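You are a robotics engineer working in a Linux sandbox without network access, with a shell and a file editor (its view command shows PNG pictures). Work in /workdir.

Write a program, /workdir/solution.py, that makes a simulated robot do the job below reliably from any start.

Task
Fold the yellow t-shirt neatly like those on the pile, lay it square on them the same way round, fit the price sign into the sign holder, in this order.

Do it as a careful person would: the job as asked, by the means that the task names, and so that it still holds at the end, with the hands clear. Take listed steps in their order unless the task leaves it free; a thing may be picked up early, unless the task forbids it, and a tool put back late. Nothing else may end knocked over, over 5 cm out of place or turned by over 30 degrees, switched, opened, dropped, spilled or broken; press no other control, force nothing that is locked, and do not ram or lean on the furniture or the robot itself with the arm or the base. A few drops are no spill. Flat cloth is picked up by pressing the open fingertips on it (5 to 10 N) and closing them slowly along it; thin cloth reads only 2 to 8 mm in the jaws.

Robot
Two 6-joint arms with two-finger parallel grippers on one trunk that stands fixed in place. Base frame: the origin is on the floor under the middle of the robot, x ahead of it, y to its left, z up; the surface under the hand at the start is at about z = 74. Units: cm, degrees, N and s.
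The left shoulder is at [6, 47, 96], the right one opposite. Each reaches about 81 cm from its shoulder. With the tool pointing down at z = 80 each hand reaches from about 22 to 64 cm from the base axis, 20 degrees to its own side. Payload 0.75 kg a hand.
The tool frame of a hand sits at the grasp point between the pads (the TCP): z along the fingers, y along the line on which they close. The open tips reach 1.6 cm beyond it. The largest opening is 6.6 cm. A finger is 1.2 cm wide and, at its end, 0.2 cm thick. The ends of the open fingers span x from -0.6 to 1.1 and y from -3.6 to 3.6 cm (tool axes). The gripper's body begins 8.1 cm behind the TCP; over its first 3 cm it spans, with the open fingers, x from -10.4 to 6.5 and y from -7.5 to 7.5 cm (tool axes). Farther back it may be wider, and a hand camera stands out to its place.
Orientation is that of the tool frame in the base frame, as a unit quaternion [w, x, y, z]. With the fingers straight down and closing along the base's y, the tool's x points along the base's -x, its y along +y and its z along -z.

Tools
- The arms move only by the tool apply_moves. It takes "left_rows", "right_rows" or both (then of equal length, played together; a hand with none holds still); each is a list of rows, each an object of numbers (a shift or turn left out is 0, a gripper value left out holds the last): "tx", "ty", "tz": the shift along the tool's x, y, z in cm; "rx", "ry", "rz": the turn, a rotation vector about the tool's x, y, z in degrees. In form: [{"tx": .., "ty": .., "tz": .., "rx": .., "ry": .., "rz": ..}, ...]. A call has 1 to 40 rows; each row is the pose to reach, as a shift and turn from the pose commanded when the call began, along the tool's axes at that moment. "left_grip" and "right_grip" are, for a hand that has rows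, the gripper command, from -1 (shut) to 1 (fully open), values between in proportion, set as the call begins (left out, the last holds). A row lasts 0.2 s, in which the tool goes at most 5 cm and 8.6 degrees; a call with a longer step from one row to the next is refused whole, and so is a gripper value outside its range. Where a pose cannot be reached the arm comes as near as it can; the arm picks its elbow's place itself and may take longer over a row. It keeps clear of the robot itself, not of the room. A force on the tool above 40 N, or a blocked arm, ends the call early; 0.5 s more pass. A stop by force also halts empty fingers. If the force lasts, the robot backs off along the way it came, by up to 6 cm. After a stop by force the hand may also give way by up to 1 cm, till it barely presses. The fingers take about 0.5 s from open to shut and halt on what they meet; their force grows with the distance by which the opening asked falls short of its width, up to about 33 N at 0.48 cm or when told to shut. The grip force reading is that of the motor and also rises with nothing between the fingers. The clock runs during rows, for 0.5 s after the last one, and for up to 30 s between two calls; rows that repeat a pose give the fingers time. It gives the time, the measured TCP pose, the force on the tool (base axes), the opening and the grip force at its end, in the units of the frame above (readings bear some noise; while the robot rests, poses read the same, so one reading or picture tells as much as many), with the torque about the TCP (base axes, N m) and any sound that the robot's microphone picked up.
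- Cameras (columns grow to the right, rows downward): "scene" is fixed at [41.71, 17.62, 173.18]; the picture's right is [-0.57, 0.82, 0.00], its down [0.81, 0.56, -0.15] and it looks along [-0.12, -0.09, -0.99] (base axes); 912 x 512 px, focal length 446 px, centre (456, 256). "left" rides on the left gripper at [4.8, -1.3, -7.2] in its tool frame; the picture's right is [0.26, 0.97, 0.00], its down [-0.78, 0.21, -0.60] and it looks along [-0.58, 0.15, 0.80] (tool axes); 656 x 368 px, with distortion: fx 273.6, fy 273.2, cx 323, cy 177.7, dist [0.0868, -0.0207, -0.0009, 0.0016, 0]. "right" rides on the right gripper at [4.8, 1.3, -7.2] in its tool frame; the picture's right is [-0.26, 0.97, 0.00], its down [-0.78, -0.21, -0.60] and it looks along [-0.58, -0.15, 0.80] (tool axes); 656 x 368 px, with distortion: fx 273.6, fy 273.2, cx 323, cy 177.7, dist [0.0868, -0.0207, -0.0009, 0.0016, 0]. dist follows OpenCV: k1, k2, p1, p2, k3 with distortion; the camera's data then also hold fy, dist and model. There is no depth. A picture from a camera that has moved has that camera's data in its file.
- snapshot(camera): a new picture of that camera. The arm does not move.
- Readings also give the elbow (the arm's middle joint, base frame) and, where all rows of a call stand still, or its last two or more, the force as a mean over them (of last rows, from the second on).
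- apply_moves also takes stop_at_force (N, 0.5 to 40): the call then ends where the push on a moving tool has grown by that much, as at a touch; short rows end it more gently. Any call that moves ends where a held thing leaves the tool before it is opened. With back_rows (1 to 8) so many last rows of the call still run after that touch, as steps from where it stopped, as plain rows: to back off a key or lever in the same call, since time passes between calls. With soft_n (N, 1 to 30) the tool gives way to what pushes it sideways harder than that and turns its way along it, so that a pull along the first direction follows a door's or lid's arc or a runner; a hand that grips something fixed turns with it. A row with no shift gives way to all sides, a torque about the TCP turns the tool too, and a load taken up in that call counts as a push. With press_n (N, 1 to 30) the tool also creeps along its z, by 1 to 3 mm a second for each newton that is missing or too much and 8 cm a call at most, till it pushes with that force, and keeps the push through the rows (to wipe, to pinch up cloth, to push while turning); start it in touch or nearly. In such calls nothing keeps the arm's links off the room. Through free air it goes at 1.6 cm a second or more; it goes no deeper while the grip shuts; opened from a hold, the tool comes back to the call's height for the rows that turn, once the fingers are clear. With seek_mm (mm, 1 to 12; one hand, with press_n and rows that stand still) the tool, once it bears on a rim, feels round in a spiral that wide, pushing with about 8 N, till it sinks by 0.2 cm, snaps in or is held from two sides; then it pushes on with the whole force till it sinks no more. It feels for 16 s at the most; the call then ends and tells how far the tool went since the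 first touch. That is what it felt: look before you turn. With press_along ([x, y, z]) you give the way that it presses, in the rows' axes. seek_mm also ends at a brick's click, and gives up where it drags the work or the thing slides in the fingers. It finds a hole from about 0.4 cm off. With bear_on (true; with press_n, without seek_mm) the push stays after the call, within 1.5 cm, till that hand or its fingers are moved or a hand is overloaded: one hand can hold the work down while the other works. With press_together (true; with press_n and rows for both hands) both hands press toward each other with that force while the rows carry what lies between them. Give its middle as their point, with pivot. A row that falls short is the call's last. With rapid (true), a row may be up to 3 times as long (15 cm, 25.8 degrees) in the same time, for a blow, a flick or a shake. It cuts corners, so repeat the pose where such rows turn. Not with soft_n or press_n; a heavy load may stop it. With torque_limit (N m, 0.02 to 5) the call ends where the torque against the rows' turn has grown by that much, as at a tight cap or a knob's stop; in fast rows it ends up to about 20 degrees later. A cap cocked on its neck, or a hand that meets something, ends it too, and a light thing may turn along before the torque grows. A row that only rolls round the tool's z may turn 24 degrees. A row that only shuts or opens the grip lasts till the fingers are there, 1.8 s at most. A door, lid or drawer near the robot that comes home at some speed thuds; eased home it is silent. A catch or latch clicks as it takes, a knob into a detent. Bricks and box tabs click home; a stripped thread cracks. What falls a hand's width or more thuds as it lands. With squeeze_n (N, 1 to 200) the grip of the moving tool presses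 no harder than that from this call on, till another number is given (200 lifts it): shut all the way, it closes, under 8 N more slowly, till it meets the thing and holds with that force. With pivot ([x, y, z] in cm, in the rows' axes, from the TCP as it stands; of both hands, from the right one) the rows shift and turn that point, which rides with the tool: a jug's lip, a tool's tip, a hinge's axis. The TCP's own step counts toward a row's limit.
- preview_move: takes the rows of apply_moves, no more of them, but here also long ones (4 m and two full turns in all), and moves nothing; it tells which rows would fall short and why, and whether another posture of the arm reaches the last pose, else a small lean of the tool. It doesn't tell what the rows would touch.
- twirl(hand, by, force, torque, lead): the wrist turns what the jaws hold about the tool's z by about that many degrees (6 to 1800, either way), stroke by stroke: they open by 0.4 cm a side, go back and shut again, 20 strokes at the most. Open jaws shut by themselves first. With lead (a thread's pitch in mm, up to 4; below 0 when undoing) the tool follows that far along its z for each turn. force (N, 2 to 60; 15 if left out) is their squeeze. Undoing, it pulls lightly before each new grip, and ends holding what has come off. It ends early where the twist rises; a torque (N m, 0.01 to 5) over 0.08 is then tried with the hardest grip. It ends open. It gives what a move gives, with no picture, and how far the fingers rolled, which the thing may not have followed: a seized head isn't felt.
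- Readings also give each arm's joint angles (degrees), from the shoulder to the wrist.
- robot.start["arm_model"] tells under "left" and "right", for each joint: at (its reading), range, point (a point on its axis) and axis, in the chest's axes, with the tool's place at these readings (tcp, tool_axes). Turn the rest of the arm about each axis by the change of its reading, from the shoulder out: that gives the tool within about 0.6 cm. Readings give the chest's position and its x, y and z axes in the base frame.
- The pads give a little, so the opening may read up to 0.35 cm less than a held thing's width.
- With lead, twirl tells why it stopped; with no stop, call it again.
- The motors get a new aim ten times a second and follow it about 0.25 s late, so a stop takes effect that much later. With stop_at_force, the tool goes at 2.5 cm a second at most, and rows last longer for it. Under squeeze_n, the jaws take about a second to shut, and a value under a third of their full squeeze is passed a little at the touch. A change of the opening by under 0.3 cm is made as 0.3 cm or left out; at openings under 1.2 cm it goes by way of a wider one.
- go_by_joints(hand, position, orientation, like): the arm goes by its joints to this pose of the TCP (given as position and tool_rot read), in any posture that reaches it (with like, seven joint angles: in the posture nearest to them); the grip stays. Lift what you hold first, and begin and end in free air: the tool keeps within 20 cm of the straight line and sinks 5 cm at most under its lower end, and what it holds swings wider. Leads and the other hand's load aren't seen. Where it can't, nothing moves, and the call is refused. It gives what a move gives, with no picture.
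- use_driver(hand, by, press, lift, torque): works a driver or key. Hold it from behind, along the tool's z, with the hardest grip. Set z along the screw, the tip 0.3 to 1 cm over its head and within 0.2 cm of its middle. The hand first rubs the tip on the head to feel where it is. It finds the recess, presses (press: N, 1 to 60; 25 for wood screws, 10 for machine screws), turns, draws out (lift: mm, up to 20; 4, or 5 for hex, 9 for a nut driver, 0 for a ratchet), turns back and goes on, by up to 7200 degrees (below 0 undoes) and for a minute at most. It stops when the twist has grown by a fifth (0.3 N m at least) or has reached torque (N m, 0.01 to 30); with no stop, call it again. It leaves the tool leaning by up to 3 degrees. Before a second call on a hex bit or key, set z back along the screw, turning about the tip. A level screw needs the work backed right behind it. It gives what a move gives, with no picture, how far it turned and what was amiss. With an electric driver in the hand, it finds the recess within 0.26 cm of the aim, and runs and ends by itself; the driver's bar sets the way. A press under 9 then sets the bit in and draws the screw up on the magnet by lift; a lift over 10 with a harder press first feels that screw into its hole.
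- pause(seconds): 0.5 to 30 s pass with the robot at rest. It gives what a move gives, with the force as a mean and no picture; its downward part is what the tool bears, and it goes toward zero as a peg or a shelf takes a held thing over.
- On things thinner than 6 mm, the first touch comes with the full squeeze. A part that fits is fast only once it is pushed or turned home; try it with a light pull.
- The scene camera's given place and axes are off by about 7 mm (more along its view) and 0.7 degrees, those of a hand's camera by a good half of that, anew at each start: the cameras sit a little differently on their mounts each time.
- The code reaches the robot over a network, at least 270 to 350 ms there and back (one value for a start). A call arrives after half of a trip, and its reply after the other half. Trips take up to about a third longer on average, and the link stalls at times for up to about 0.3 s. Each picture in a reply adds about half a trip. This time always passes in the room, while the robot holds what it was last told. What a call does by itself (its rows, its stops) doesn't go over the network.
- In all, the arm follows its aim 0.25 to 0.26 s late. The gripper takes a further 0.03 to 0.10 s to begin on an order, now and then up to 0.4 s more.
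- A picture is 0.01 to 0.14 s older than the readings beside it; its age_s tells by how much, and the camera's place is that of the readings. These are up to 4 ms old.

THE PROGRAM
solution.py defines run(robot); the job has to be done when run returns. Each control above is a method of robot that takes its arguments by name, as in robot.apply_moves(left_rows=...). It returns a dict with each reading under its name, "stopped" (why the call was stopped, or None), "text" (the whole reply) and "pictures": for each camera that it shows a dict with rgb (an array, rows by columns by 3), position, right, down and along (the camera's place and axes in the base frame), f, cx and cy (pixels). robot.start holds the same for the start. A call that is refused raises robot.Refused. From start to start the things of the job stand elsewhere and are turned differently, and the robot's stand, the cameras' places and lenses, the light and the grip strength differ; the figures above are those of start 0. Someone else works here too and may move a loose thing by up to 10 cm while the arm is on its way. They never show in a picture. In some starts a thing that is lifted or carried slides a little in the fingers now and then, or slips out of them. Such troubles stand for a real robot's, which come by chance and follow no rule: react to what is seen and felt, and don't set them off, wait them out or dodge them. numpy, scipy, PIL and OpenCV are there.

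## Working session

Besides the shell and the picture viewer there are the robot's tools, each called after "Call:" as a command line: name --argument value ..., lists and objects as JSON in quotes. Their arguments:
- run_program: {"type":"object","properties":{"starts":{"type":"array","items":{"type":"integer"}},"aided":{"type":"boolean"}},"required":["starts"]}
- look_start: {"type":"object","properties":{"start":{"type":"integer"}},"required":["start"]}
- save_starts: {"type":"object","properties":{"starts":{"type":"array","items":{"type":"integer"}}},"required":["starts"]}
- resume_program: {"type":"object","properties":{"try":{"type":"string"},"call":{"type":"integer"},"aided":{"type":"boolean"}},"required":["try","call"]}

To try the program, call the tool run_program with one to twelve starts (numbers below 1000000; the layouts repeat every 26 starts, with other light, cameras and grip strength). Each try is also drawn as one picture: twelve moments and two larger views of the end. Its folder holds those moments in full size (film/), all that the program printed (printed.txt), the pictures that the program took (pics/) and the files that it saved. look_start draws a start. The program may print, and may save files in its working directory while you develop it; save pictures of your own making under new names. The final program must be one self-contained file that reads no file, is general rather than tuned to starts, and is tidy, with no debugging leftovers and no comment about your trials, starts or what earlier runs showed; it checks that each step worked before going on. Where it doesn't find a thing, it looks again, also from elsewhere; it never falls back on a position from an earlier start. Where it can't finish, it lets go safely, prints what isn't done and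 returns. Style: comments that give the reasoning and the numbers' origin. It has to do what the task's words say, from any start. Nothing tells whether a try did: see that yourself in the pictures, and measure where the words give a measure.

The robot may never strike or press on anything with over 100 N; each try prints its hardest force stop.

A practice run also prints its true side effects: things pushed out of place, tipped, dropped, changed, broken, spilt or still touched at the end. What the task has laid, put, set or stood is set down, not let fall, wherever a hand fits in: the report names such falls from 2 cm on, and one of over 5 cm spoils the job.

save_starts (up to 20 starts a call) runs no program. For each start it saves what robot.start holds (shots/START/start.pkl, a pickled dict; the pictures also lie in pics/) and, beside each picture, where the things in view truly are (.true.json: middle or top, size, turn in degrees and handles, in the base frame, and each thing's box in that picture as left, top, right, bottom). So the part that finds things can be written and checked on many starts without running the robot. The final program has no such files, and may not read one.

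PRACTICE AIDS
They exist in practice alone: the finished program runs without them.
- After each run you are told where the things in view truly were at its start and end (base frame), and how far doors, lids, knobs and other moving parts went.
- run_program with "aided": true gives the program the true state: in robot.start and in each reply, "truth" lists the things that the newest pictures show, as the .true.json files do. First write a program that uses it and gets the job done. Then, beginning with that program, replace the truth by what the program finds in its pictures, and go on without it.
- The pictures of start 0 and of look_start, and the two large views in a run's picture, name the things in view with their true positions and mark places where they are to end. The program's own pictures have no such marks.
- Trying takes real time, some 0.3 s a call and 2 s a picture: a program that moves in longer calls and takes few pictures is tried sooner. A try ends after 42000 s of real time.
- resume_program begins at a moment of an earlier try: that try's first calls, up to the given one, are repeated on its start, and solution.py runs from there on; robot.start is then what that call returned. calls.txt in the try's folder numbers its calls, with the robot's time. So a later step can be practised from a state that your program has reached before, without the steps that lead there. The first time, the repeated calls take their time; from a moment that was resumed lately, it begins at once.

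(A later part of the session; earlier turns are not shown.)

```bash
cd /workdir && sed -n 1041,1100p solution.py; echo ......; sed -n '/^class Job/,/def survey/p' solution.py
```

```text
            overhang = self.edge - body[..., 0].min(0)
            spare = np.minimum.reduce([
                right_room, self.pinch_room("left", seams + 2 * SEAM * v), self.to_pile(body).min(0) - 1,
                self.to_holder(body).min(0) - 1, 8 - overhang, hem[:, 0] - self.edge - 3, body[..., 0].min(0) - 22,
                self.to_clutter(hem + offsets(heading, (0, 16, 32), (-20, 0, 20))).min(0) - 2,
                self.to_sign(hands + offsets(heading, (22, 31), (-SLEEVE, -10, 0))).min(0) - 7,
                reach(108) - 1 - distance("right", hands - 3 * u - SLEEVE * v),
                reach(82) - distance("left", hands + 30 * u + SLEEVE * v)])
            cost = (-3 * np.minimum(spare, 2.5) - 10 * np.minimum(spare, 0) + 0.5 * np.maximum(overhang, 0) + 3 * np.maximum(overhang - 3, 0)
                    + 6 * Chart.read(self.unseen, body).mean(0) + abs(heading) / 30)
            options.append((cost.min(), heading, Place(hem[cost.argmin()], heading)))
        return min(options)[::2]

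    def doubled_cost(self):
        """How near the doubled shirt comes to other things as it is laid on the pile."""
        swept = Place(self.pile(*DOUBLED), self.pile.heading).to_base(combinations((-2, 8, 16, 24), range(-24, 25, 4), [0]))
        return 3 * max(3 - self.to_sign(swept).min(), 0) + max(1 - self.to_clutter(swept).min(), 0)

    @staticmethod
    def lay_cost(origins, headings):
        """How ill the hands would reach a pile at these places, to lay the shirt on it."""
        def spare(hand, ahead, left, longest):
            return longest - distance(hand, origins + rotated(vec(ahead, left), headings))

        spares = [spare("left", DOUBLED[0] + TRAIL, DOUBLED[1] + SEAM, reach(101)),
                  spare("right", DOUBLED[0] + TRAIL, DOUBLED[1] - SEAM, reach(104))]
        for hand, along in (("right", LAID), ("left", -LAID)):
            spares += [spare(hand, along, -6.5, reach(83, 55)), spare(hand, along, 9.6, reach(94)), spare(hand, along, -6, reach(115))]
        # An arm that comes along the crease is in the other hand's way.
        crossing = bearing("right", origins + rotated(vec(6, -CREASE), headings)) - headings
        least = np.minimum.reduce(spares)
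        short = np.maximum(-least, 0)
        return np.maximum(1.5 - least, 0) + 4 * short + 2 * short ** 2 + np.maximum(22 - crossing, 0) ** 2 / 20

    def keeps_clear(self, stages):
        """Whether the pile passes these stages without meeting anything or leaving the table."""
        def gaps(origins, headings):
            rim = origins + np.vstack([offsets(headings, np.linspace(-11.4, 11.4, 9), (-9.4, 9.4)),
                                       offsets(headings, (-11.4, 11.4), np.linspace(-7, 7, 7))])
            return np.minimum.reduce([self.to_holder(rim), self.to_sign(rim) - 2, self.to_clutter(rim) - 1]).min(0)

        least = min(0.6, gaps(self.pile.origin, self.pile.heading)[0])
        origins, headings = stages[-1]
        on_table = ~Chart.read(self.off_table, origins + offsets(headings, (-8, 8), (-6, 6))).any(0)
        return on_table & np.all([gaps(*stage) >= least for stage in stages], 0)

    def push_home(self, home):
        """The push on a side of the pile that brings it nearest to its home, or None.

        The fingers slide along a side with little friction, so pushes are square to it and short.
        """
        normals, asides, lengths = combinations((0, -90, 90), np.arange(-7, 7.1, 1), range(2, 8)).T
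        inward, levers = self.pile.heading + normals, way(normals + 90) * asides[:, None]
        starts = self.pile.to_base(levers - way(normals) * vec(PILE_LONG, PILE_WIDE, 0) / 2)
        shifts = way(inward) * lengths[:, None]
        stages = follow(self.pile, levers, shifts, 75)
        origins, headings = stages[-1]
        misses = np.hypot(np.linalg.norm(origins - home.origin, axis=1), wrap(headings - home.heading) / 6)
        free, options = self.keeps_clear(stages), []
        for hand in HANDS:
......
class Job:
    def __init__(self, robot):
        self.robot, self.arms = robot, Arms(robot)
        self.sightings, self.camera_error = [], ()
        self.mounts = {hand: np.zeros(3) for hand in HANDS}      # the hand cameras' errors
        self.room = self.home = self.last_view = None
        self.heap_moved = False
        self.taken_at = {}          # for each hand that holds something, the pose it took it in

    # ------------------------------------------------------------ looking

    def picture(self, camera):
        return self.robot.snapshot(camera=camera)["pictures"][camera]

    def scene(self):
        return View(self.picture("scene"), *self.camera_error)

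    def hand_view(self, hand):
        picture = self.picture(hand)
        (read, read_turn), (true, true_turn) = self.arms.reading(hand), self.arms.pose(hand)
        turn, lens = true_turn * read_turn.inv(), np.array(picture["position"]) - read
        return View(picture, true + turn.apply(lens) + true_turn.apply(self.mounts[hand]) - read - lens, turn)

    def views(self, *spots):
        """The scene with the hands out of it; then, if more is asked for, each spot from a hand."""
        self.arms.park()
        self.last_view = self.scene()
        yield self.last_view
        for spot in spots:
            hand = min(HANDS, key=lambda hand: distance(hand, spot))
            # The camera sees past the fingers best some 20 cm ahead of a hand held this high.
            out = way(bearing(hand, spot)) * max(distance(hand, spot) - 20, 24)
            self.arms.go(hand, radial(hand, at(SHOULDER[hand] + out, 112), 10), jaws=6.6, hold=2)
            view = self.hand_view(hand)
            self.arms.park()
            yield view

    def search(self, finder, *spots):
        return next((found for found in map(finder, self.views(*spots)) if found is not None), None)

    def find(self, what, finder, *spots):
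        found = self.search(finder, *spots)
        if found is None:
            raise Trouble(f"the {what} is not to be seen")
        return found

    def disturbed(self):
        """Whether there now is cloth where the last look showed bare table: someone has moved it."""
        bare = ndimage.binary_erosion(Chart.of(self.last_view, "table", TABLE) > 0.5, iterations=3)
        view = self.scene()
        # The darkest sides of the arms may take on any hue.
        area = np.sum(bare & (Chart.of(view, "cloth", TABLE) > 0.5) & (Chart.of(view, "light", TABLE) > -0.5)) * Chart.STEP ** 2
        return area > 12

    def adjust(self, sightings):
        """Make arms and scene camera agree on these sightings, and on the earlier ones."""
        self.sightings += sightings
        self.camera_error, errors = fit_errors(self.robot.start["pictures"]["scene"], self.sightings)
        for hand in HANDS:
            self.arms.set_errors(hand, errors[hand])

    def calibrate(self):
        """Show the shut fingertips to the scene camera."""
        arms, empty, sightings = self.arms, self.scene(), []
        # Wrists bent down and up by turns, which tells the errors of the joints apart.
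        for z, dx, dy, least in [(104, 8, 10, 30), (104, -4, 10, 30), (94, -4, 10, 85), (94, 8, 10, 85), (98, 2, 14, 85), (108, 2, 7, 60)]:
            axis = empty.axes[2]
            middle = np.clip(empty.position + axis * (z - empty.position[2]) / axis[2], (36, -6, z), (46, 12, z))
            poses = {}
            for hand, side in SIDES.items():
                point = middle + vec(dx, dy * side, 0)
                # Seen from less than 60 degrees off its length, the gripper hides its fingertips.
                tilts = [tilt for tilt in range(least, 90, 5)
                         if aim(bearing(hand, point), tilt).apply(UP) @ unit(point - empty.position) < 0.5]
                poses[hand] = leaned(hand, point, aim(bearing(hand, point), min(tilts, default=90)))
            arms.move({hand: [pose] for hand, pose in poses.items()}, dict.fromkeys(HANDS, 0), hold=2)
            view = self.scene()
            for hand in HANDS:
                point, turn = arms.reading(hand)
                tip = point + turn.apply(FINGERS_END)
                offset = fingertip_offset(view, empty, tip, turn.apply(UP))
                if offset is not None:
                    sightings.append(Sighting(hand, (point, turn), view.project(tip + offset), FINGERS_END))
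        self.adjust(sightings)

    def calibrate_on_pile(self):
        """Look closely at the sun on the pile with each hand, tipped as it is for its pinch there."""
        arms, room = self.arms, self.room
        spot = room.pile(-1, -2.35)
        self.calibrate_hand_camera("left", *[spot - back * way(bearing("left", spot)) for back in (15, 8, 35)])
        for _ in range(2):
            scene = next(self.views())
            self.check_things()
            sun, sightings = find_sun(scene, room.pile(-1, -2.35)), []
            if sun is None:
                return
            for hand, tilt in (("left", 45), ("right", 0), ("right", 45)):
                spot = sun + 4.5 * UP - way(bearing(hand, sun)) * tilt / 15       # a tipped hand looks farther ahead
                point, turn = touching(spot, *level(hand, spot, bearing(hand, spot), tilt))
                arms.park([other for other in HANDS if other != hand])
                arms.go(hand, leaned(hand, point + 9 * UP, turn), jaws=6.6)
                arms.go(hand, leaned(hand, point, turn, 0.6), step=2, hold=2)
                view, (point, turn) = self.hand_view(hand), arms.pose(hand)
                seen = find_sun(view, sun)
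                if seen is not None:
                    sightings.append(Sighting(hand, arms.reading(hand), scene.project(sun),
                                              *turn.inv().apply([view.position - point, seen - view.position])))
            after = find_sun(next(self.views()), sun)
            if after is not None and np.linalg.norm(after - sun) < 0.25:          # else someone has moved the pile
                self.adjust(sightings)
                self.note_pile(find_pile(next(self.views()), room.pile) or room.pile)
                return

    def calibrate_hand_camera(self, hand, *spots):
        """Show a hand's camera its own open fingers, with the table behind them."""
        for spot in spots:
            self.arms.go(hand, radial(hand, at(spot, 93)), jaws=6.6, hold=2)
            error = mount_error(View(self.picture(hand)), *self.arms.reading(hand))
            if error is not None:
                self.mounts[hand] = error
                return

    def survey(self):
```

```bash
cd /workdir && sed -n '/def find_shirt/,/def lay(/p' solution.py
```

```text
    def find_shirt(self):
        """The points that the loose shirt covers, from a view that shows all of it."""
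        def whole(view):
            cloth = loose_cloth(view, self.room.pile)
            return cloth if cloth is not None and whole_in_view(view, cloth) else None

        self.look_again()
        part = loose_cloth(self.last_view, self.room.pile)
        if part is not None and whole_in_view(self.last_view, part):
            return part
        spots = [] if part is None else [part.mean(0)]
        return self.find("shirt", whole, *spots, vec(52, 35, 0), vec(42, 22, 0), vec(60, 20, 0))

    def slide_heap(self, middle, spots, goal):
        """Slide the heap by its top till the right sleeve's spot is at the goal, the other left of it."""
        arms, swing = self.arms, wrap(80 - heading_of(spots["left"] - spots["right"]))
        point, lean = radial("left", at(middle, TABLE + 2.6))
        arms.go("left", (point + UP * 6, lean), (point, lean), jaws=6.6, step=3)
        arms.set_jaws({"left": 0})
        # Passing within 5 cm, the sleeve would catch on the pile's corner; so its way bends round that.
        path = np.linspace(spots["right"], goal, 11)
        gaps = self.room.to_pile(path)
        k = gaps.argmin()
        bend = [(k / 10, path[k] + (8 - gaps[k]) * unit(path[k] - self.room.pile.origin))] if 0 < k < 10 and gaps[k] < 5 else []
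        for share, spot in bend + [(1, goal)]:
            turn = Rot.from_euler("z", swing * share, degrees=True)
            pose = leaned("left", at(spot + turn.apply(middle - spots["right"]), TABLE + 3.5), turn * aim(bearing("left", point)))
            for _ in range(3):                    # the loose folds give, which the robot reports as a loss
                if arms.go("left", pose, step=3):
                    break
        arms.set_jaws({"left": 4.3})
        arms.lift(["left"], 14)

    def tow(self, spot, goal):
        """Draw a sleeve's end over the table with the left hand."""
        self.pinch({"left": Grip(spot, bearing("left", spot), 4, -1.2 * way(bearing("left", spot)))})
        turn = self.arms.aimed["left"][1]
        self.carry({"left": [leaned("left", at(point, TABLE + 3.5), turn) for point in (spot, goal)]}, step=2)
        self.release(["left"], 3)

    def place_heap(self, pile):
        """Get the heap clear of a pile at that place, and both sleeves' ends within reach. Gives these."""
        for count in range(5):
            cloth = self.find_shirt()
            # As first found, the right cuff stands open, and its top seems to stick out farthest.
            room, (right, left) = self.room.with_things(pile=pile), sleeve_ends(cloth, 0 if self.heap_moved else -25)
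            # A fold of the heap lies on the left sleeve, from 2 cm behind its end on.
            ends = Place(left, heading_of(left - right) - 90)
            spots = {"right": right + 1.5 * ends.left, "left": ends(0.5, -1.2)}
            spare, goal = min(room.pinch_room(hand, spot) for hand, spot in spots.items()), room.heap_place()
            miss = np.linalg.norm(spots["right"] - goal)
            if (spare > -0.7 * count and room.to_pile(cloth).min() > -count) or miss < 2:
                return spots
            if self.heap_moved and room.pinch_room("left", spots["right"]) > -2 and miss < 16:
                if self.hover({"left": spots["right"]}):
                    self.tow(spots["right"], goal)
            elif self.hover({"left": cloth.mean(0)}):
                self.slide_heap(cloth.mean(0), spots, goal)
                self.heap_moved = True
        raise Trouble("the shirt's sleeves do not come within reach")

    def pinch(self, grips):
        """Press the open fingertips on the cloth and shut them along it, hand after hand.
        Gives the headings that the hands came to have."""
        arms, headings = self.arms, {}
        for count in range(4):
            poses = {}
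            for hand, grip in grips.items():
                spot = at(grip.spot, self.room.height(grip.spot) + 0.3)
                headings[hand], tilt = level(hand, spot, grip.heading, grip.tilt)
                poses[hand] = swung(touching(spot, headings[hand], tilt), spot, way(headings[hand]), grip.roll)
            arms.touch_down(poses, {hand: grip.jaws for hand, grip in grips.items()})
            for hand in grips:
                arms.press(hand, 6)
                arms.set_jaws({hand: 1.3}, **arms.pressing(hand, 6))
                self.shut_on_cloth(hand)
            self.taken_at.update(poses)
            # After a miss the fingers try again close by, opened wider. In the end a thin hold has to do.
            grips = {hand: grip._replace(spot=grip.spot + grip.shift, jaws=min(grip.jaws + 0.7, 6.6))
                     for hand, grip in grips.items() if arms.opening(hand) < (grip.thick if count < 2 else HELD)}
            if not grips:
                return headings
            # Fingers that opened while still pressed down would wedge on the table.
            arms.lift(list(grips), 0.8)
            arms.set_jaws({hand: grip.jaws for hand, grip in grips.items()})
        raise Trouble("the fingers get no hold of the cloth")

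    def shut_on_cloth(self, hand):
        """Jaws that meet cloth slowly halt at a few newtons; eased and shut anew, they grip fully."""
        arms = self.arms
        point, turn = arms.aimed[hand]
        arms.play({hand: [(point - 0.3 * UP, turn)]}, {hand: 0})
        for ease in (0.1, 0.1, 0.3):
            if arms.reply[hand + "_grip_force"] > 14:
                break
            arms.set_jaws({hand: arms.opening(hand) + ease})
            arms.set_jaws({hand: 0})

    def check_hold(self, hands=HANDS):
        if any(self.arms.opening(hand) < HELD for hand in hands):
            raise Slip("the shirt slipped from the fingers")

    def carry(self, routes, **options):
        """Move the hands with the cloth in them."""
        self.arms.move(routes, stops=1, **options)
        self.check_hold(routes)
        # The soft arms trail by up to 5 cm.
        if any(np.linalg.norm(self.arms.pose(hand)[0] - poses[-1][0]) > 7 for hand, poses in routes.items()):
            raise Trouble("the arms do not get through with the shirt")

    def lead(self, stages, pose):
        """Carry cloth through stages, each a point for each hand's fingertips. What a hand misses
        at one stage is made up for at the next, so that both keep level with each other."""
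        arms, extra = self.arms, dict.fromkeys(HANDS, 0)
        for stage in stages:
            self.carry({hand: [pose(hand, point + extra[hand])] for hand, point in stage.items()}, step=2.5)
            extra = {hand: np.clip(extra[hand] + point - arms.tip(hand), -3.5, 3.5) for hand, point in stage.items()}

    def release(self, hands, jaws):
        self.arms.set_jaws(dict.fromkeys(hands, jaws))
        self.arms.lift(hands, 9, step=3)
        self.taken_at.clear()

    def leave_fold(self, outward):
        """Let go of a fold so that the open fingers stroke it flat as they leave it."""
        arms = self.arms
        arms.set_jaws(dict.fromkeys(HANDS, 2.5))
        arms.move({hand: [leaned(hand, point + 3.5 * outward + 0.9 * UP, turn, 0)] for hand, (point, turn) in arms.aimed.items()}, step=1.5)
        self.release(HANDS, 2.5)

    def let_go(self):
        """Put whatever is held back where it was taken, and clear the hands."""
        arms = self.arms
        held = {hand: pose for hand, pose in self.taken_at.items()
                if arms.opening(hand) > HELD and arms.reply[hand + "_grip_force"] > 2}
        if held:
            arms.move({hand: [leaned(hand, at(point, max(arms.pose(hand)[0][2], point[2] + 5)), turn)]
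                       for hand, (point, turn) in held.items()}, step=3)
            arms.move({hand: [(point + UP, turn)] for hand, (point, turn) in held.items()}, step=2, stop_at_force=15)
            self.release(list(held), 6.6)
        arms.park()

    def lift_heap(self):
        """Take the heap by both sleeves' ends, and draw them out of it."""
        for _ in range(4):
            spots = self.place_heap(self.room.pile)
            if self.hover(spots):
                break
        across = unit(spots["left"] - spots["right"])
        self.pinch({hand: Grip(spots[hand], heading_of(across), 4, -0.7 * side * across) for hand, side in SIDES.items()})
        # The heap's bulk lies on the shoulders, and would wrap round them if they were lifted
        # straight up. Drawn ahead, low and taut, they come out from under it. The right hand has
        # to clear the pile.
        line = Place(spots["left"], -12)
        span = np.linalg.norm(spots["left"] - spots["right"])
        self.carry({"left": [carrying("left", line(ahead, 0, z), 15) for ahead, z in ((1, 79), (8, 82), (18, 88), (18, 96))],
                    "right": [carrying("right", line(ahead, -width, z), 15)
                              for ahead, width, z in ((1, span, 87), (8, span / 2 + 18, 89), (18, 42, 91), (18, 43, 96))]}, step=3)

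    def find_sleeves(self, chest):
        """Where to pinch the sleeves that lie to both sides of that place; None if one offers no hold."""
        room, spots = self.room, {}
        for hand, side in SIDES.items():
            # Held nearer to the armpits, the shirt would tuck its shoulders under as it is spread.
            sleeve = chest.to_base(combinations(np.arange(-2.5, 4.5, 0.5), side * np.arange(14, SLEEVE - 0.5, 0.5), [TABLE + 0.7]))
            free = (room.pinch_room(hand, sleeve) > -2) & (room.to_pile(sleeve) > 0)
            free &= ~Chart.read(room.off_table, sleeve + 2 * side * chest.left)

            def end(view):
                # Well within the cloth, as far out as can be, and near the line through the chest.
                points = sleeve[free & np.all([view.sample("cloth", sleeve + way(heading)) > 0.5 for heading in range(0, 360, 60)], 0)]
                own = chest.to_own(points)
                return points[(side * own[:, 1] - 0.3 * np.abs(own[:, 0])).argmax()] if len(points) > 8 else None

            spots[hand] = self.search(end, sleeve.mean(0)) if free.sum() > 8 else None
            if spots[hand] is None:
                return None
        return spots

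    def spread_again(self, hem, chest):
        """Take the shirt up by its sleeves, which lie to both sides of that place, and spread it
        anew. False if they offer no hold."""
        spots = self.find_sleeves(chest)
        if spots is None or not self.hover(spots):
            return False
        self.pinch({hand: Grip(spots[hand], chest.heading + 90, 4, -0.5 * side * chest.left) for hand, side in SIDES.items()})
        # Cloth that lies across the pile takes 4 cm more for the way up and down.
        slack = 2 * (self.room.to_pile(chest.origin) < 0)
        self.carry({hand: [carrying(hand, at(spots[hand] + out * side * chest.left, z), 15) for out, z in ((0, 84), (slack, 96), (slack, 112))]
                    for hand, side in SIDES.items()}, step=3)
        left, right = (chest.to_own(spots[hand])[1] for hand in HANDS)
        self.shake_out(Place(hem(0, (left + right) / 2), hem.heading), (left - right) / 2 + slack)
        return True

    def shake_out(self, hem, half_span):
        """Shake the shirt out as it hangs by its sleeves, and lay it down face up, its hem there."""
        arms, room, middle = self.arms, self.room, Place(hem(*SPREAD_FROM), hem.heading)

        def routes(*path):
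            points = {hand: [middle(ahead, half_span * side, z) for ahead, z in path] for hand, side in SIDES.items()}
            return {hand: [carrying(hand, at(point, max(point[2], room.height(point, 3) + 4)), 15) for point in points[hand]]
                    for hand in HANDS}

        for _ in range(2):                        # a body that is slung over the shoulders comes off bit by bit
            self.carry(routes((12, 117)))
            arms.play(routes(*[(ahead, 117) for ahead in (16, 18, 14, 9, 6, 10, 15, 18, 14, 10, 7, 5, 4, 3)]), rapid=True)
            self.carry(routes((0, 115)), hold=5)
        # The hem hangs 26 to 33 cm under the hands. It has to land early in either case, for cloth
        # that is still slack at the end falls back over the chest in a roll.
        self.carry(routes((-3, 109), (-1.5, 106), (1.5, 99.5), (9, 94), (26, 83), (29.5, 80)), step=3)
        self.release(HANDS, 4)

    def over_seams(self, line):
        """Bring the hands over the side seams of the shirt that should lie at about that line.
        Gives the line as it is seen; None if the shirt doesn't lie flat."""
        for _ in range(5):
            line = self.search(lambda view: find_flat(view, line, self.room.pile), line(-10))
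            if line is None:
                break
            self.check_things()
            spots = {hand: line(0, SEAM * side) for hand, side in SIDES.items()}
            beyond = distance("right", spots["right"]) - 70
            if beyond > 2.6:
                shift = -line.left * (beyond + 1)
                if self.hover({"left": spots["right"]}):
                    self.tow(spots["right"], spots["right"] + shift)
                    line = Place(line.origin + shift, line.heading)
            elif self.hover(spots):
                return line
        return None

    def spread_and_double(self):
        """Spread the shirt out and double it. It is spread anew if it doesn't come to lie flat or
        is doubled awry, and put back where it was taken if a hand loses it."""
        hem = None
        for count in range(6):
            try:
                if hem is None:
                    self.lift_heap()
                    _, place = self.room.flat_place()
                    self.shake_out(place, SLEEVE)
                    hem = place
                line = self.over_seams(Place(hem(HALF), hem.heading))
                if line is None:
                    if not self.spread_again(hem, Place(hem(28.5, SPREAD_FROM[1]), hem.heading)):
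                        break
                    continue
                fold = self.double(line)
                if count > 1 or self.lies_true(fold) or not self.spread_again(hem, Place(fold(11.5), fold.heading)):
                    return fold
            except Slip:
                self.let_go()
        raise Trouble("the shirt does not lie spread out")

    def lies_true(self, fold):
        """Whether the print is where it belongs for that fold. If it is over 2 cm short of there,
        the hem juts out beyond the collar; if it is askew, there is a pleat."""
        seen = self.search(lambda view: find_doubled(view, fold), fold(11))
        return bool(seen) and fold.to_own(seen.origin)[0] > -2 and fold.gap(seen)[1] < 5

    def double(self, line):
        """Lift the shirt by its side seams, at that line across it, and lay it down doubled."""
        room, (left, right) = self.room, side_seams(self.last_view, line)
        # The outer fingers must stand on the cloth, or they gather too little of it. A full hold reads
        # 0.24 cm or more; with a thin one, the back sags and draws the left side into a pleat.
        across = {"left": left - 2.55, "right": 2.1 - right}
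        # The left hand creeps ahead by 0.5 cm as it presses.
        headings = self.pinch({"left": Grip(line(-0.5, across["left"]), line.heading + 90, 3.5, -0.6 * line.left, thick=0.225),
                               "right": Grip(line(0, across["right"]), line.heading + 90, 3.5, 0.6 * line.left, thick=0.16)})
        fold = Place(room.pile(*DOUBLED), room.pile.heading)

        def pose(hand, point, place=fold):
            # The hands turn with the shirt, lest they curl its sides.
            return carrying(hand, point, 35, headings[hand] + place.heading - line.heading - bearing(hand, point))

        def stages(place, *path):
            # The left side comes down beside the pile.
            return [{hand: place(along, across[hand] + 0.6, PILE_TOP + z - 2.5 * (hand == "left")) for hand in HANDS}
                    for along, z in path]

        # Both halves must hang free, although a rising arm trails by 5 cm.
        self.carry({hand: [pose(hand, stage[hand], line) for stage in stages(line, (3, 11), (6, 34))] for hand in HANDS}, step=3.5)
        self.carry({hand: [pose(hand, point)] for hand, point in stages(fold, (TRAIL, 32))[0].items()}, step=3.5, hold=3)
        self.lead(stages(fold, (TRAIL, 26), (TRAIL, 20), (TRAIL - 6, 16), (12, 9.5), (5.5, 4), (3, 2.3), (0.8, 1.8)), pose)
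        self.leave_fold(-fold.ahead)
        return fold

    def has_hem(self, fold):
        """Raise the right hand in an arc about the left one. If it holds the hem as well as the
        shoulder, that draws the hem's left corner in, and bare table shows where it lay."""
        arms = self.arms
        point, turn = arms.aimed["right"]

        def swing(*path):
            self.carry({"right": [leaned("right", point + UP * z - fold.ahead * back, turn) for z, back in path]}, step=2.5)

        corner = fold.to_base(combinations(np.arange(14, 25, 0.25), np.arange(9, 20, 0.25), [TABLE]))
        corner = corner[self.scene().sample("cloth", corner) > 0.5]
        swing((5, 0.5), (10, 2), (13, 3.8))
        bared = np.sum(self.scene().sample("table", corner) > 0.5) / 16
        swing((10, 2))
        # The corner may be out of view or under the sleeve, but the thickness tells too: the shoulder
        # alone reads 0.2 to 0.33 cm, with the hem mostly over 0.27. A needless new pinch skews the fold.
        shows = np.all(fold.to_own(corner)[:, :2] > (19, 11), 1).sum() / 16 > 1
        if bared > 1.2 or arms.opening("right") > (0.36 if shows else 0.265):
            return True
        self.carry({"right": [(point + UP * z - fold.ahead * back, turn) for z, back in ((7, 1.5), (3, 0.7), (0.6, 0.7))]}, step=2)
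        return False

    def take_crease(self, fold):
        """Pinch the doubled shirt at both ends of its right crease. Gives how far along the pile
        each hand has to set its pinch down, and the hands' headings."""
        arms, pile = self.arms, self.room.pile
        for _ in range(4):
            fold = self.search(lambda view: find_doubled(view, fold), fold(11))
            if fold is None:
                raise Trouble("the shirt does not lie neatly doubled")
            neck = Place(fold(NECK), fold.heading)
            neck = find_collar(self.last_view, neck, PILE_TOP + 1.4) or neck
            # Nearer to the pile's rounded end, the left hand's fingers would push the pile away.
            inset = max(NEAR_PINCH, -9.2 - pile.to_own(fold(0, -CREASE))[0])
            spots = {"right": neck(FAR_PINCH - NECK, -CREASE), "left": fold(inset, -CREASE)}
            if self.hover(spots):
                break
        # The jaws close across the crease, which forms it. Fingers that both rest on the top sheets
        # leave the hem behind; so the right hand is turned and rolled till one bears on the hem.
        # The other one keeps 1 cm clear of the collar, which it would drag along.
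        far = Grip(spots["right"], fold.heading + 33, 5.4, -0.5 * fold.ahead, 35, 6)
        # A thin hold at the fold lets the lower half sag into a pleat.
        near = Grip(spots["left"], fold.heading - 15, 4, 0.9 * fold.ahead, 45, thick=0.225)
        headings = self.pinch({"right": far, "left": near})
        spots = {hand: arms.tip(hand) for hand in HANDS}
        # A new pinch gathers cloth from the right only, lest it take the collar off the middle.
        again = far._replace(spot=far.spot - 0.3 * fold.ahead - 1.1 * fold.left, jaws=4.4, roll=9)
        for _ in range(2):
            if self.has_hem(fold):
                break
            arms.set_jaws({"right": again.jaws})
            headings.update(self.pinch({"right": again}))
            spots["right"] = arms.tip("right")
        shift = np.clip(0.4 - LAID - pile.to_own(spots["left"])[0], -1.2, 0.8)      # the fold sags out by 0.4 cm
        return {hand: pile.to_own(spot)[0] + shift for hand, spot in spots.items()}, headings

    def lay(self, along, headings):
```

```bash
cd /workdir && sed -n '/def fold_shirt/,$p' solution.py
```

```text
    def fold_shirt(self):
        room = self.room
        cost, stroke = room.plan(self.home)
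        # The sign is moved out of the way if that helps much, or at all when room is scarce.
        if room.with_things(sign=room.sign_aside()).plan(self.home)[0] < cost - (4 if cost < 20 else 0.5):
            self.stand_sign_aside(self.pick_sign())
            cost, stroke = room.plan(self.home)
        if stroke:
            self.place_heap(stroke.pile)
        self.bring_pile()
        self.calibrate_on_pile()
        self.lay(*self.take_crease(self.spread_and_double()))
        self.square_packet()

    # ------------------------------------------------------------ the sign

    def sign_grip(self, place):
        """The tool's turn for a sign at that place: in its plane, tipped just enough for the holder."""
        holder = self.room.holder
        tilt = next((tilt for tilt in range(0, 45, 5) if posture("right", holder(0, 0, 85), aim(holder.heading, tilt))[0] > 1), 45)
        return aim(place.heading, tilt)

    def close_view(self, place):
        """The right hand's view of a place, from where its open fingers frame it."""
        turn = self.sign_grip(place)
        back = 2 + 3 * np.linalg.norm(turn.apply(UP)[:2])         # a tipped hand looks farther ahead
        point, turn = leaned("right", place(-back, 0, 84.5), turn, 0.5)
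        if np.linalg.norm(self.arms.pose("right")[0] - point) > 25:
            self.arms.go("right", leaned("right", at(point, 95), turn))
        self.arms.go("right", leaned("right", point + UP * 3, turn), jaws=6.6)
        self.arms.settle("right", (point, turn), tries=2, step=2, hold=1)
        return self.hand_view("right")

    def straddle(self, place, floor):
        """Bring the open fingertips down on both sides of a sign that stands on that floor, to
        half its height. False if they meet something on the way."""
        arms, pose = self.arms, (place(0, 0, floor + SIGN_HIGH / 2 + TIP), self.sign_grip(place))
        arms.settle("right", (pose[0] + UP * 5, pose[1]), tries=2, step=2, jaws=4.5)
        return arms.creep("right", pose, (3.3, 1.5, 0, 0), stop_at_force=18) and np.linalg.norm(pose[0] - arms.pose("right")[0]) < 1

    def shut_on_sign(self):
        self.arms.set_jaws({"right": 0})
        self.taken_at["right"] = self.arms.pose("right")

    def rise(self):
        """Draw the hand straight up, by just enough to clear the sign or the holder."""
        self.arms.creep("right", self.arms.pose("right"), (1.2, 1.6, 2.6, 4.2))

    def leave_sign(self):
        """Open the jaws a little, so that the sign comes to rest but can't topple. Then clear it."""
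        arms = self.arms
        for more in (0.6, 2.5):
            arms.set_jaws({"right": arms.opening("right") + more})
        self.rise()
        arms.lift(["right"], 4)
        self.taken_at.clear()

    def holds_sign(self, width=SIGN_THICK):
        return abs(self.arms.opening("right") - width) < 0.45

    def find_sign_again(self):
        room = self.room
        room.sign = self.find("sign", lambda view: find_sign(view, room.holder), room.sign.origin, room.holder(-10), room.holder(10))

    def take_sign(self, sign, floor):
        """Lift the sign that stands there. Gives the grip: its foot and turn in the tool's frame;
        None if it isn't held."""
        if self.straddle(sign, floor):
            self.shut_on_sign()
            point, turn = self.arms.pose("right")
            upright = aim(heading_of(turn.apply([0, 1, 0])) - 90)
            foot = sign(0, 0, floor) - point
            foot -= upright.apply([0, 1, 0]) * (foot @ upright.apply([0, 1, 0]))     # the jaws centre it
            if self.holds_sign():
                self.rise()
            if self.holds_sign():
                return turn.inv().apply(foot), turn.inv() * upright
        self.leave_sign()
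        return None

    def pick_sign(self):
        """Take the sign from the table by its top. Gives the grip."""
        room = self.room
        for _ in range(8):
            view = self.close_view(room.sign)
            sign, look = fit_closely(view, room.sign, SIGN_TOP_LOOK, FALLEN_SIGN_LOOK)
            if look is FALLEN_SIGN_LOOK:
                self.stand_sign_up(top_edge(view, sign))
            elif look is SIGN_TOP_LOOK:
                grip = self.take_sign(Place(sign.origin, nearest_turn(sign.heading, room.holder.heading)), TABLE)
                if grip:
                    return grip
            self.find_sign_again()
        raise Trouble("the sign cannot be picked up")

    def stand_sign_up(self, lying):
        """Take the fallen sign across its width, and stand it aside with the hand tipped the other
        way. Where the arm has no room for that, the sign is laid there with its top toward the arm."""
        arms, room = self.arms, self.room
        goal, options = room.sign_aside(), []
        for tilt, roll in combinations(range(-30, 51, 5), (0, 180)):
            point, turn = touching(lying(1, 0, TABLE + 0.1), lying.heading + 180, tilt)
            point = point + UP * max(TABLE + 0.1 - point[2] + TIP * np.cos(np.radians(tilt)), 0)
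            pick = (point, turn * Rot.from_euler("z", roll, degrees=True))
            foot, ease = lying(-SIGN_HIGH / 2, 0, TABLE + SIGN_THICK / 2) - point, room.ease(pick)
            for upright, yaw in combinations((0, 1), range(0, 360, 20)) if ease > 0 else ():
                change = Rot.from_euler("z", yaw, degrees=True) * Rot.from_rotvec(-90 * upright * lying.left, degrees=True)
                put = (goal(0, 0, TABLE + SIGN_THICK / 2 * (1 - upright)) - change.apply(foot), change * pick[1])
                spare, askew = min(ease, room.ease(put)), abs(wrap(lying.heading + yaw + 180 - bearing("right", goal.origin)))
                if spare > 0:
                    options.append((min(spare, 1.5) + (3 if upright else -askew / 30) - change.magnitude() / 5, len(options), pick, put))
        if not options:
            raise Trouble("the fallen sign lies out of reach")
        pick, put = max(options)[2:]
        arms.touch_down({"right": pick}, {"right": 6.6})
        self.shut_on_sign()
        # If the jaws tip the sign onto its side, the same move still brings its top up.
        if self.holds_sign(SIGN_WIDE) or self.holds_sign():
            arms.go("right", *[leaned("right", at(point, 84), turn, 0.5) for point, turn in (pick, put)], step=3)
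            self.set_down(put)
            room.sign = goal
        else:
            self.release(["right"], 6.6)

    def set_down(self, pose):
        """Lower the sign till it rests on the table, with the hand in about this pose, and let go."""
        arms = self.arms
        arms.creep("right", pose, (3, 1.5, 0.5), stop_at_force=14)
        arms.press("right", 4)
        # A sign that has slid in the fingers lands early, by half its height at most.
        if arms.pose("right")[0][2] > pose[0][2] + SIGN_HIGH / 2:
            raise Trouble("the arm cannot set the sign down")
        self.leave_sign()

    @staticmethod
    def sign_pose(place, z, grip):
        """The tool's pose that puts the held sign's foot at that place and height."""
        foot, upright = grip
        turn = aim(place.heading) * upright.inv()
        return at(place.origin, z) - turn.apply(foot), turn

    def stand_sign_aside(self, grip):
        """Stand the held sign on a free part of the table, and see that it stays."""
        place = self.room.sign_aside()
        self.arms.go("right", self.sign_pose(place, HOLDER_TOP + 4, grip), step=3)
        if self.holds_sign():
            self.set_down(self.sign_pose(place, TABLE, grip))
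        self.room.sign = place
        self.find_sign_again()

    def insert_sign(self, slot, grip):
        """Lower the sign into the slot, feeling round for it if the sign lands on the rim.
        True if it has sunk in."""
        arms = self.arms

        def depth():
            point, turn = arms.pose("right")
            return HOLDER_TOP - (point + turn.apply(grip[0]))[2]

        arms.go("right", self.sign_pose(slot, HOLDER_TOP + 4, grip), step=3)
        if not self.holds_sign():
            return False
        arms.creep("right", self.sign_pose(slot, HOLDER_TOP, grip), (2.5, 1.4, 0.6, 0.1, -0.3))
        arms.play({"right": [arms.aimed["right"]] * 10}, **arms.pressing("right", 3))
        if depth() < 1 and self.holds_sign():
            arms.play({"right": [arms.aimed["right"]] * 8}, seek_mm=5, **arms.pressing("right", 4))
        # The soft arm may be bent against the slot's side, and would spring back on letting go.
        arms.play({"right": [arms.aimed["right"]] * 8}, soft_n=1)
        return self.holds_sign() and depth() > 0.65

    def sign_is_home(self, slot):
        """Look at the sign in its holder, and right it between the jaws if it leans."""
        for _ in range(3):
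            view = self.close_view(slot)
            slot, top = fit_closely(view, slot, HOLDER_LOOK)[0] or slot, fit_closely(view, slot, SEATED_SIGN_LOOK)[0]
            # Upright, its top is within 0.45 cm of the slot's middle. It is 0.6 cm or more off if
            # the sign has a corner caught on the rim, or leans sideways in the slot's play.
            if top and np.all(np.abs(slot.to_own(top.origin)[:2]) < (0.55, 0.5)):
                return True
            if self.straddle(slot, SLOT_FLOOR):
                self.arms.set_jaws({"right": SIGN_THICK + 0.2})
            self.leave_sign()
        return False

    def fit_sign(self):
        room = self.room
        self.find_sign_again()
        # After a miss the aim is varied by what the look at the holder may be off.
        for count, offset in enumerate([(0, 0), (0, 0), (-0.3, 0.2), (0.3, -0.2), (-0.3, -0.2), (0.3, 0.2)]):
            slot = fit_closely(self.close_view(room.holder), room.holder, HOLDER_LOOK)[0] or room.holder
            grip = self.pick_sign()
            if self.insert_sign(Place(slot(*offset), slot.heading), grip):
                self.leave_sign()
                room.sign = slot
                if self.sign_is_home(slot):
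                    return
                if count > 2:
                    raise Trouble("the sign looks askew in its holder")
                grip = self.take_sign(slot, SLOT_FLOOR)
            else:
                self.rise()
            if grip and self.holds_sign():
                self.stand_sign_aside(grip)
            else:
                self.find_sign_again()
        raise Trouble("the sign does not go into the slot")

    # ------------------------------------------------------------ the whole

    def attempt(self, what, step):
        """Carry out a step and clear the hands. If it fails, say what is not done, and why."""
        try:
            step()
        except (Trouble, self.robot.Refused) as trouble:
            print(f"Not done: {what}; {trouble}.")
            return False
        finally:
            self.let_go()
        return True


def run(robot):
    job = Job(robot)
    if job.attempt("any part of the job", job.survey):
        # The pile goes back to its place, and the sign into its holder, even if the fold fails.
        done = [job.attempt("folding the t-shirt onto the pile", job.fold_shirt),
                job.attempt("pushing the pile back", job.push_pile),
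                job.attempt("fitting the price sign", job.fit_sign),
                # The sign may have stood in the way of a push.
                job.attempt("leaving the pile in its place", job.return_pile)]
        if all(done):
            print("Done: the t-shirt lies folded on the pile, and the price sign is in its holder.")
```

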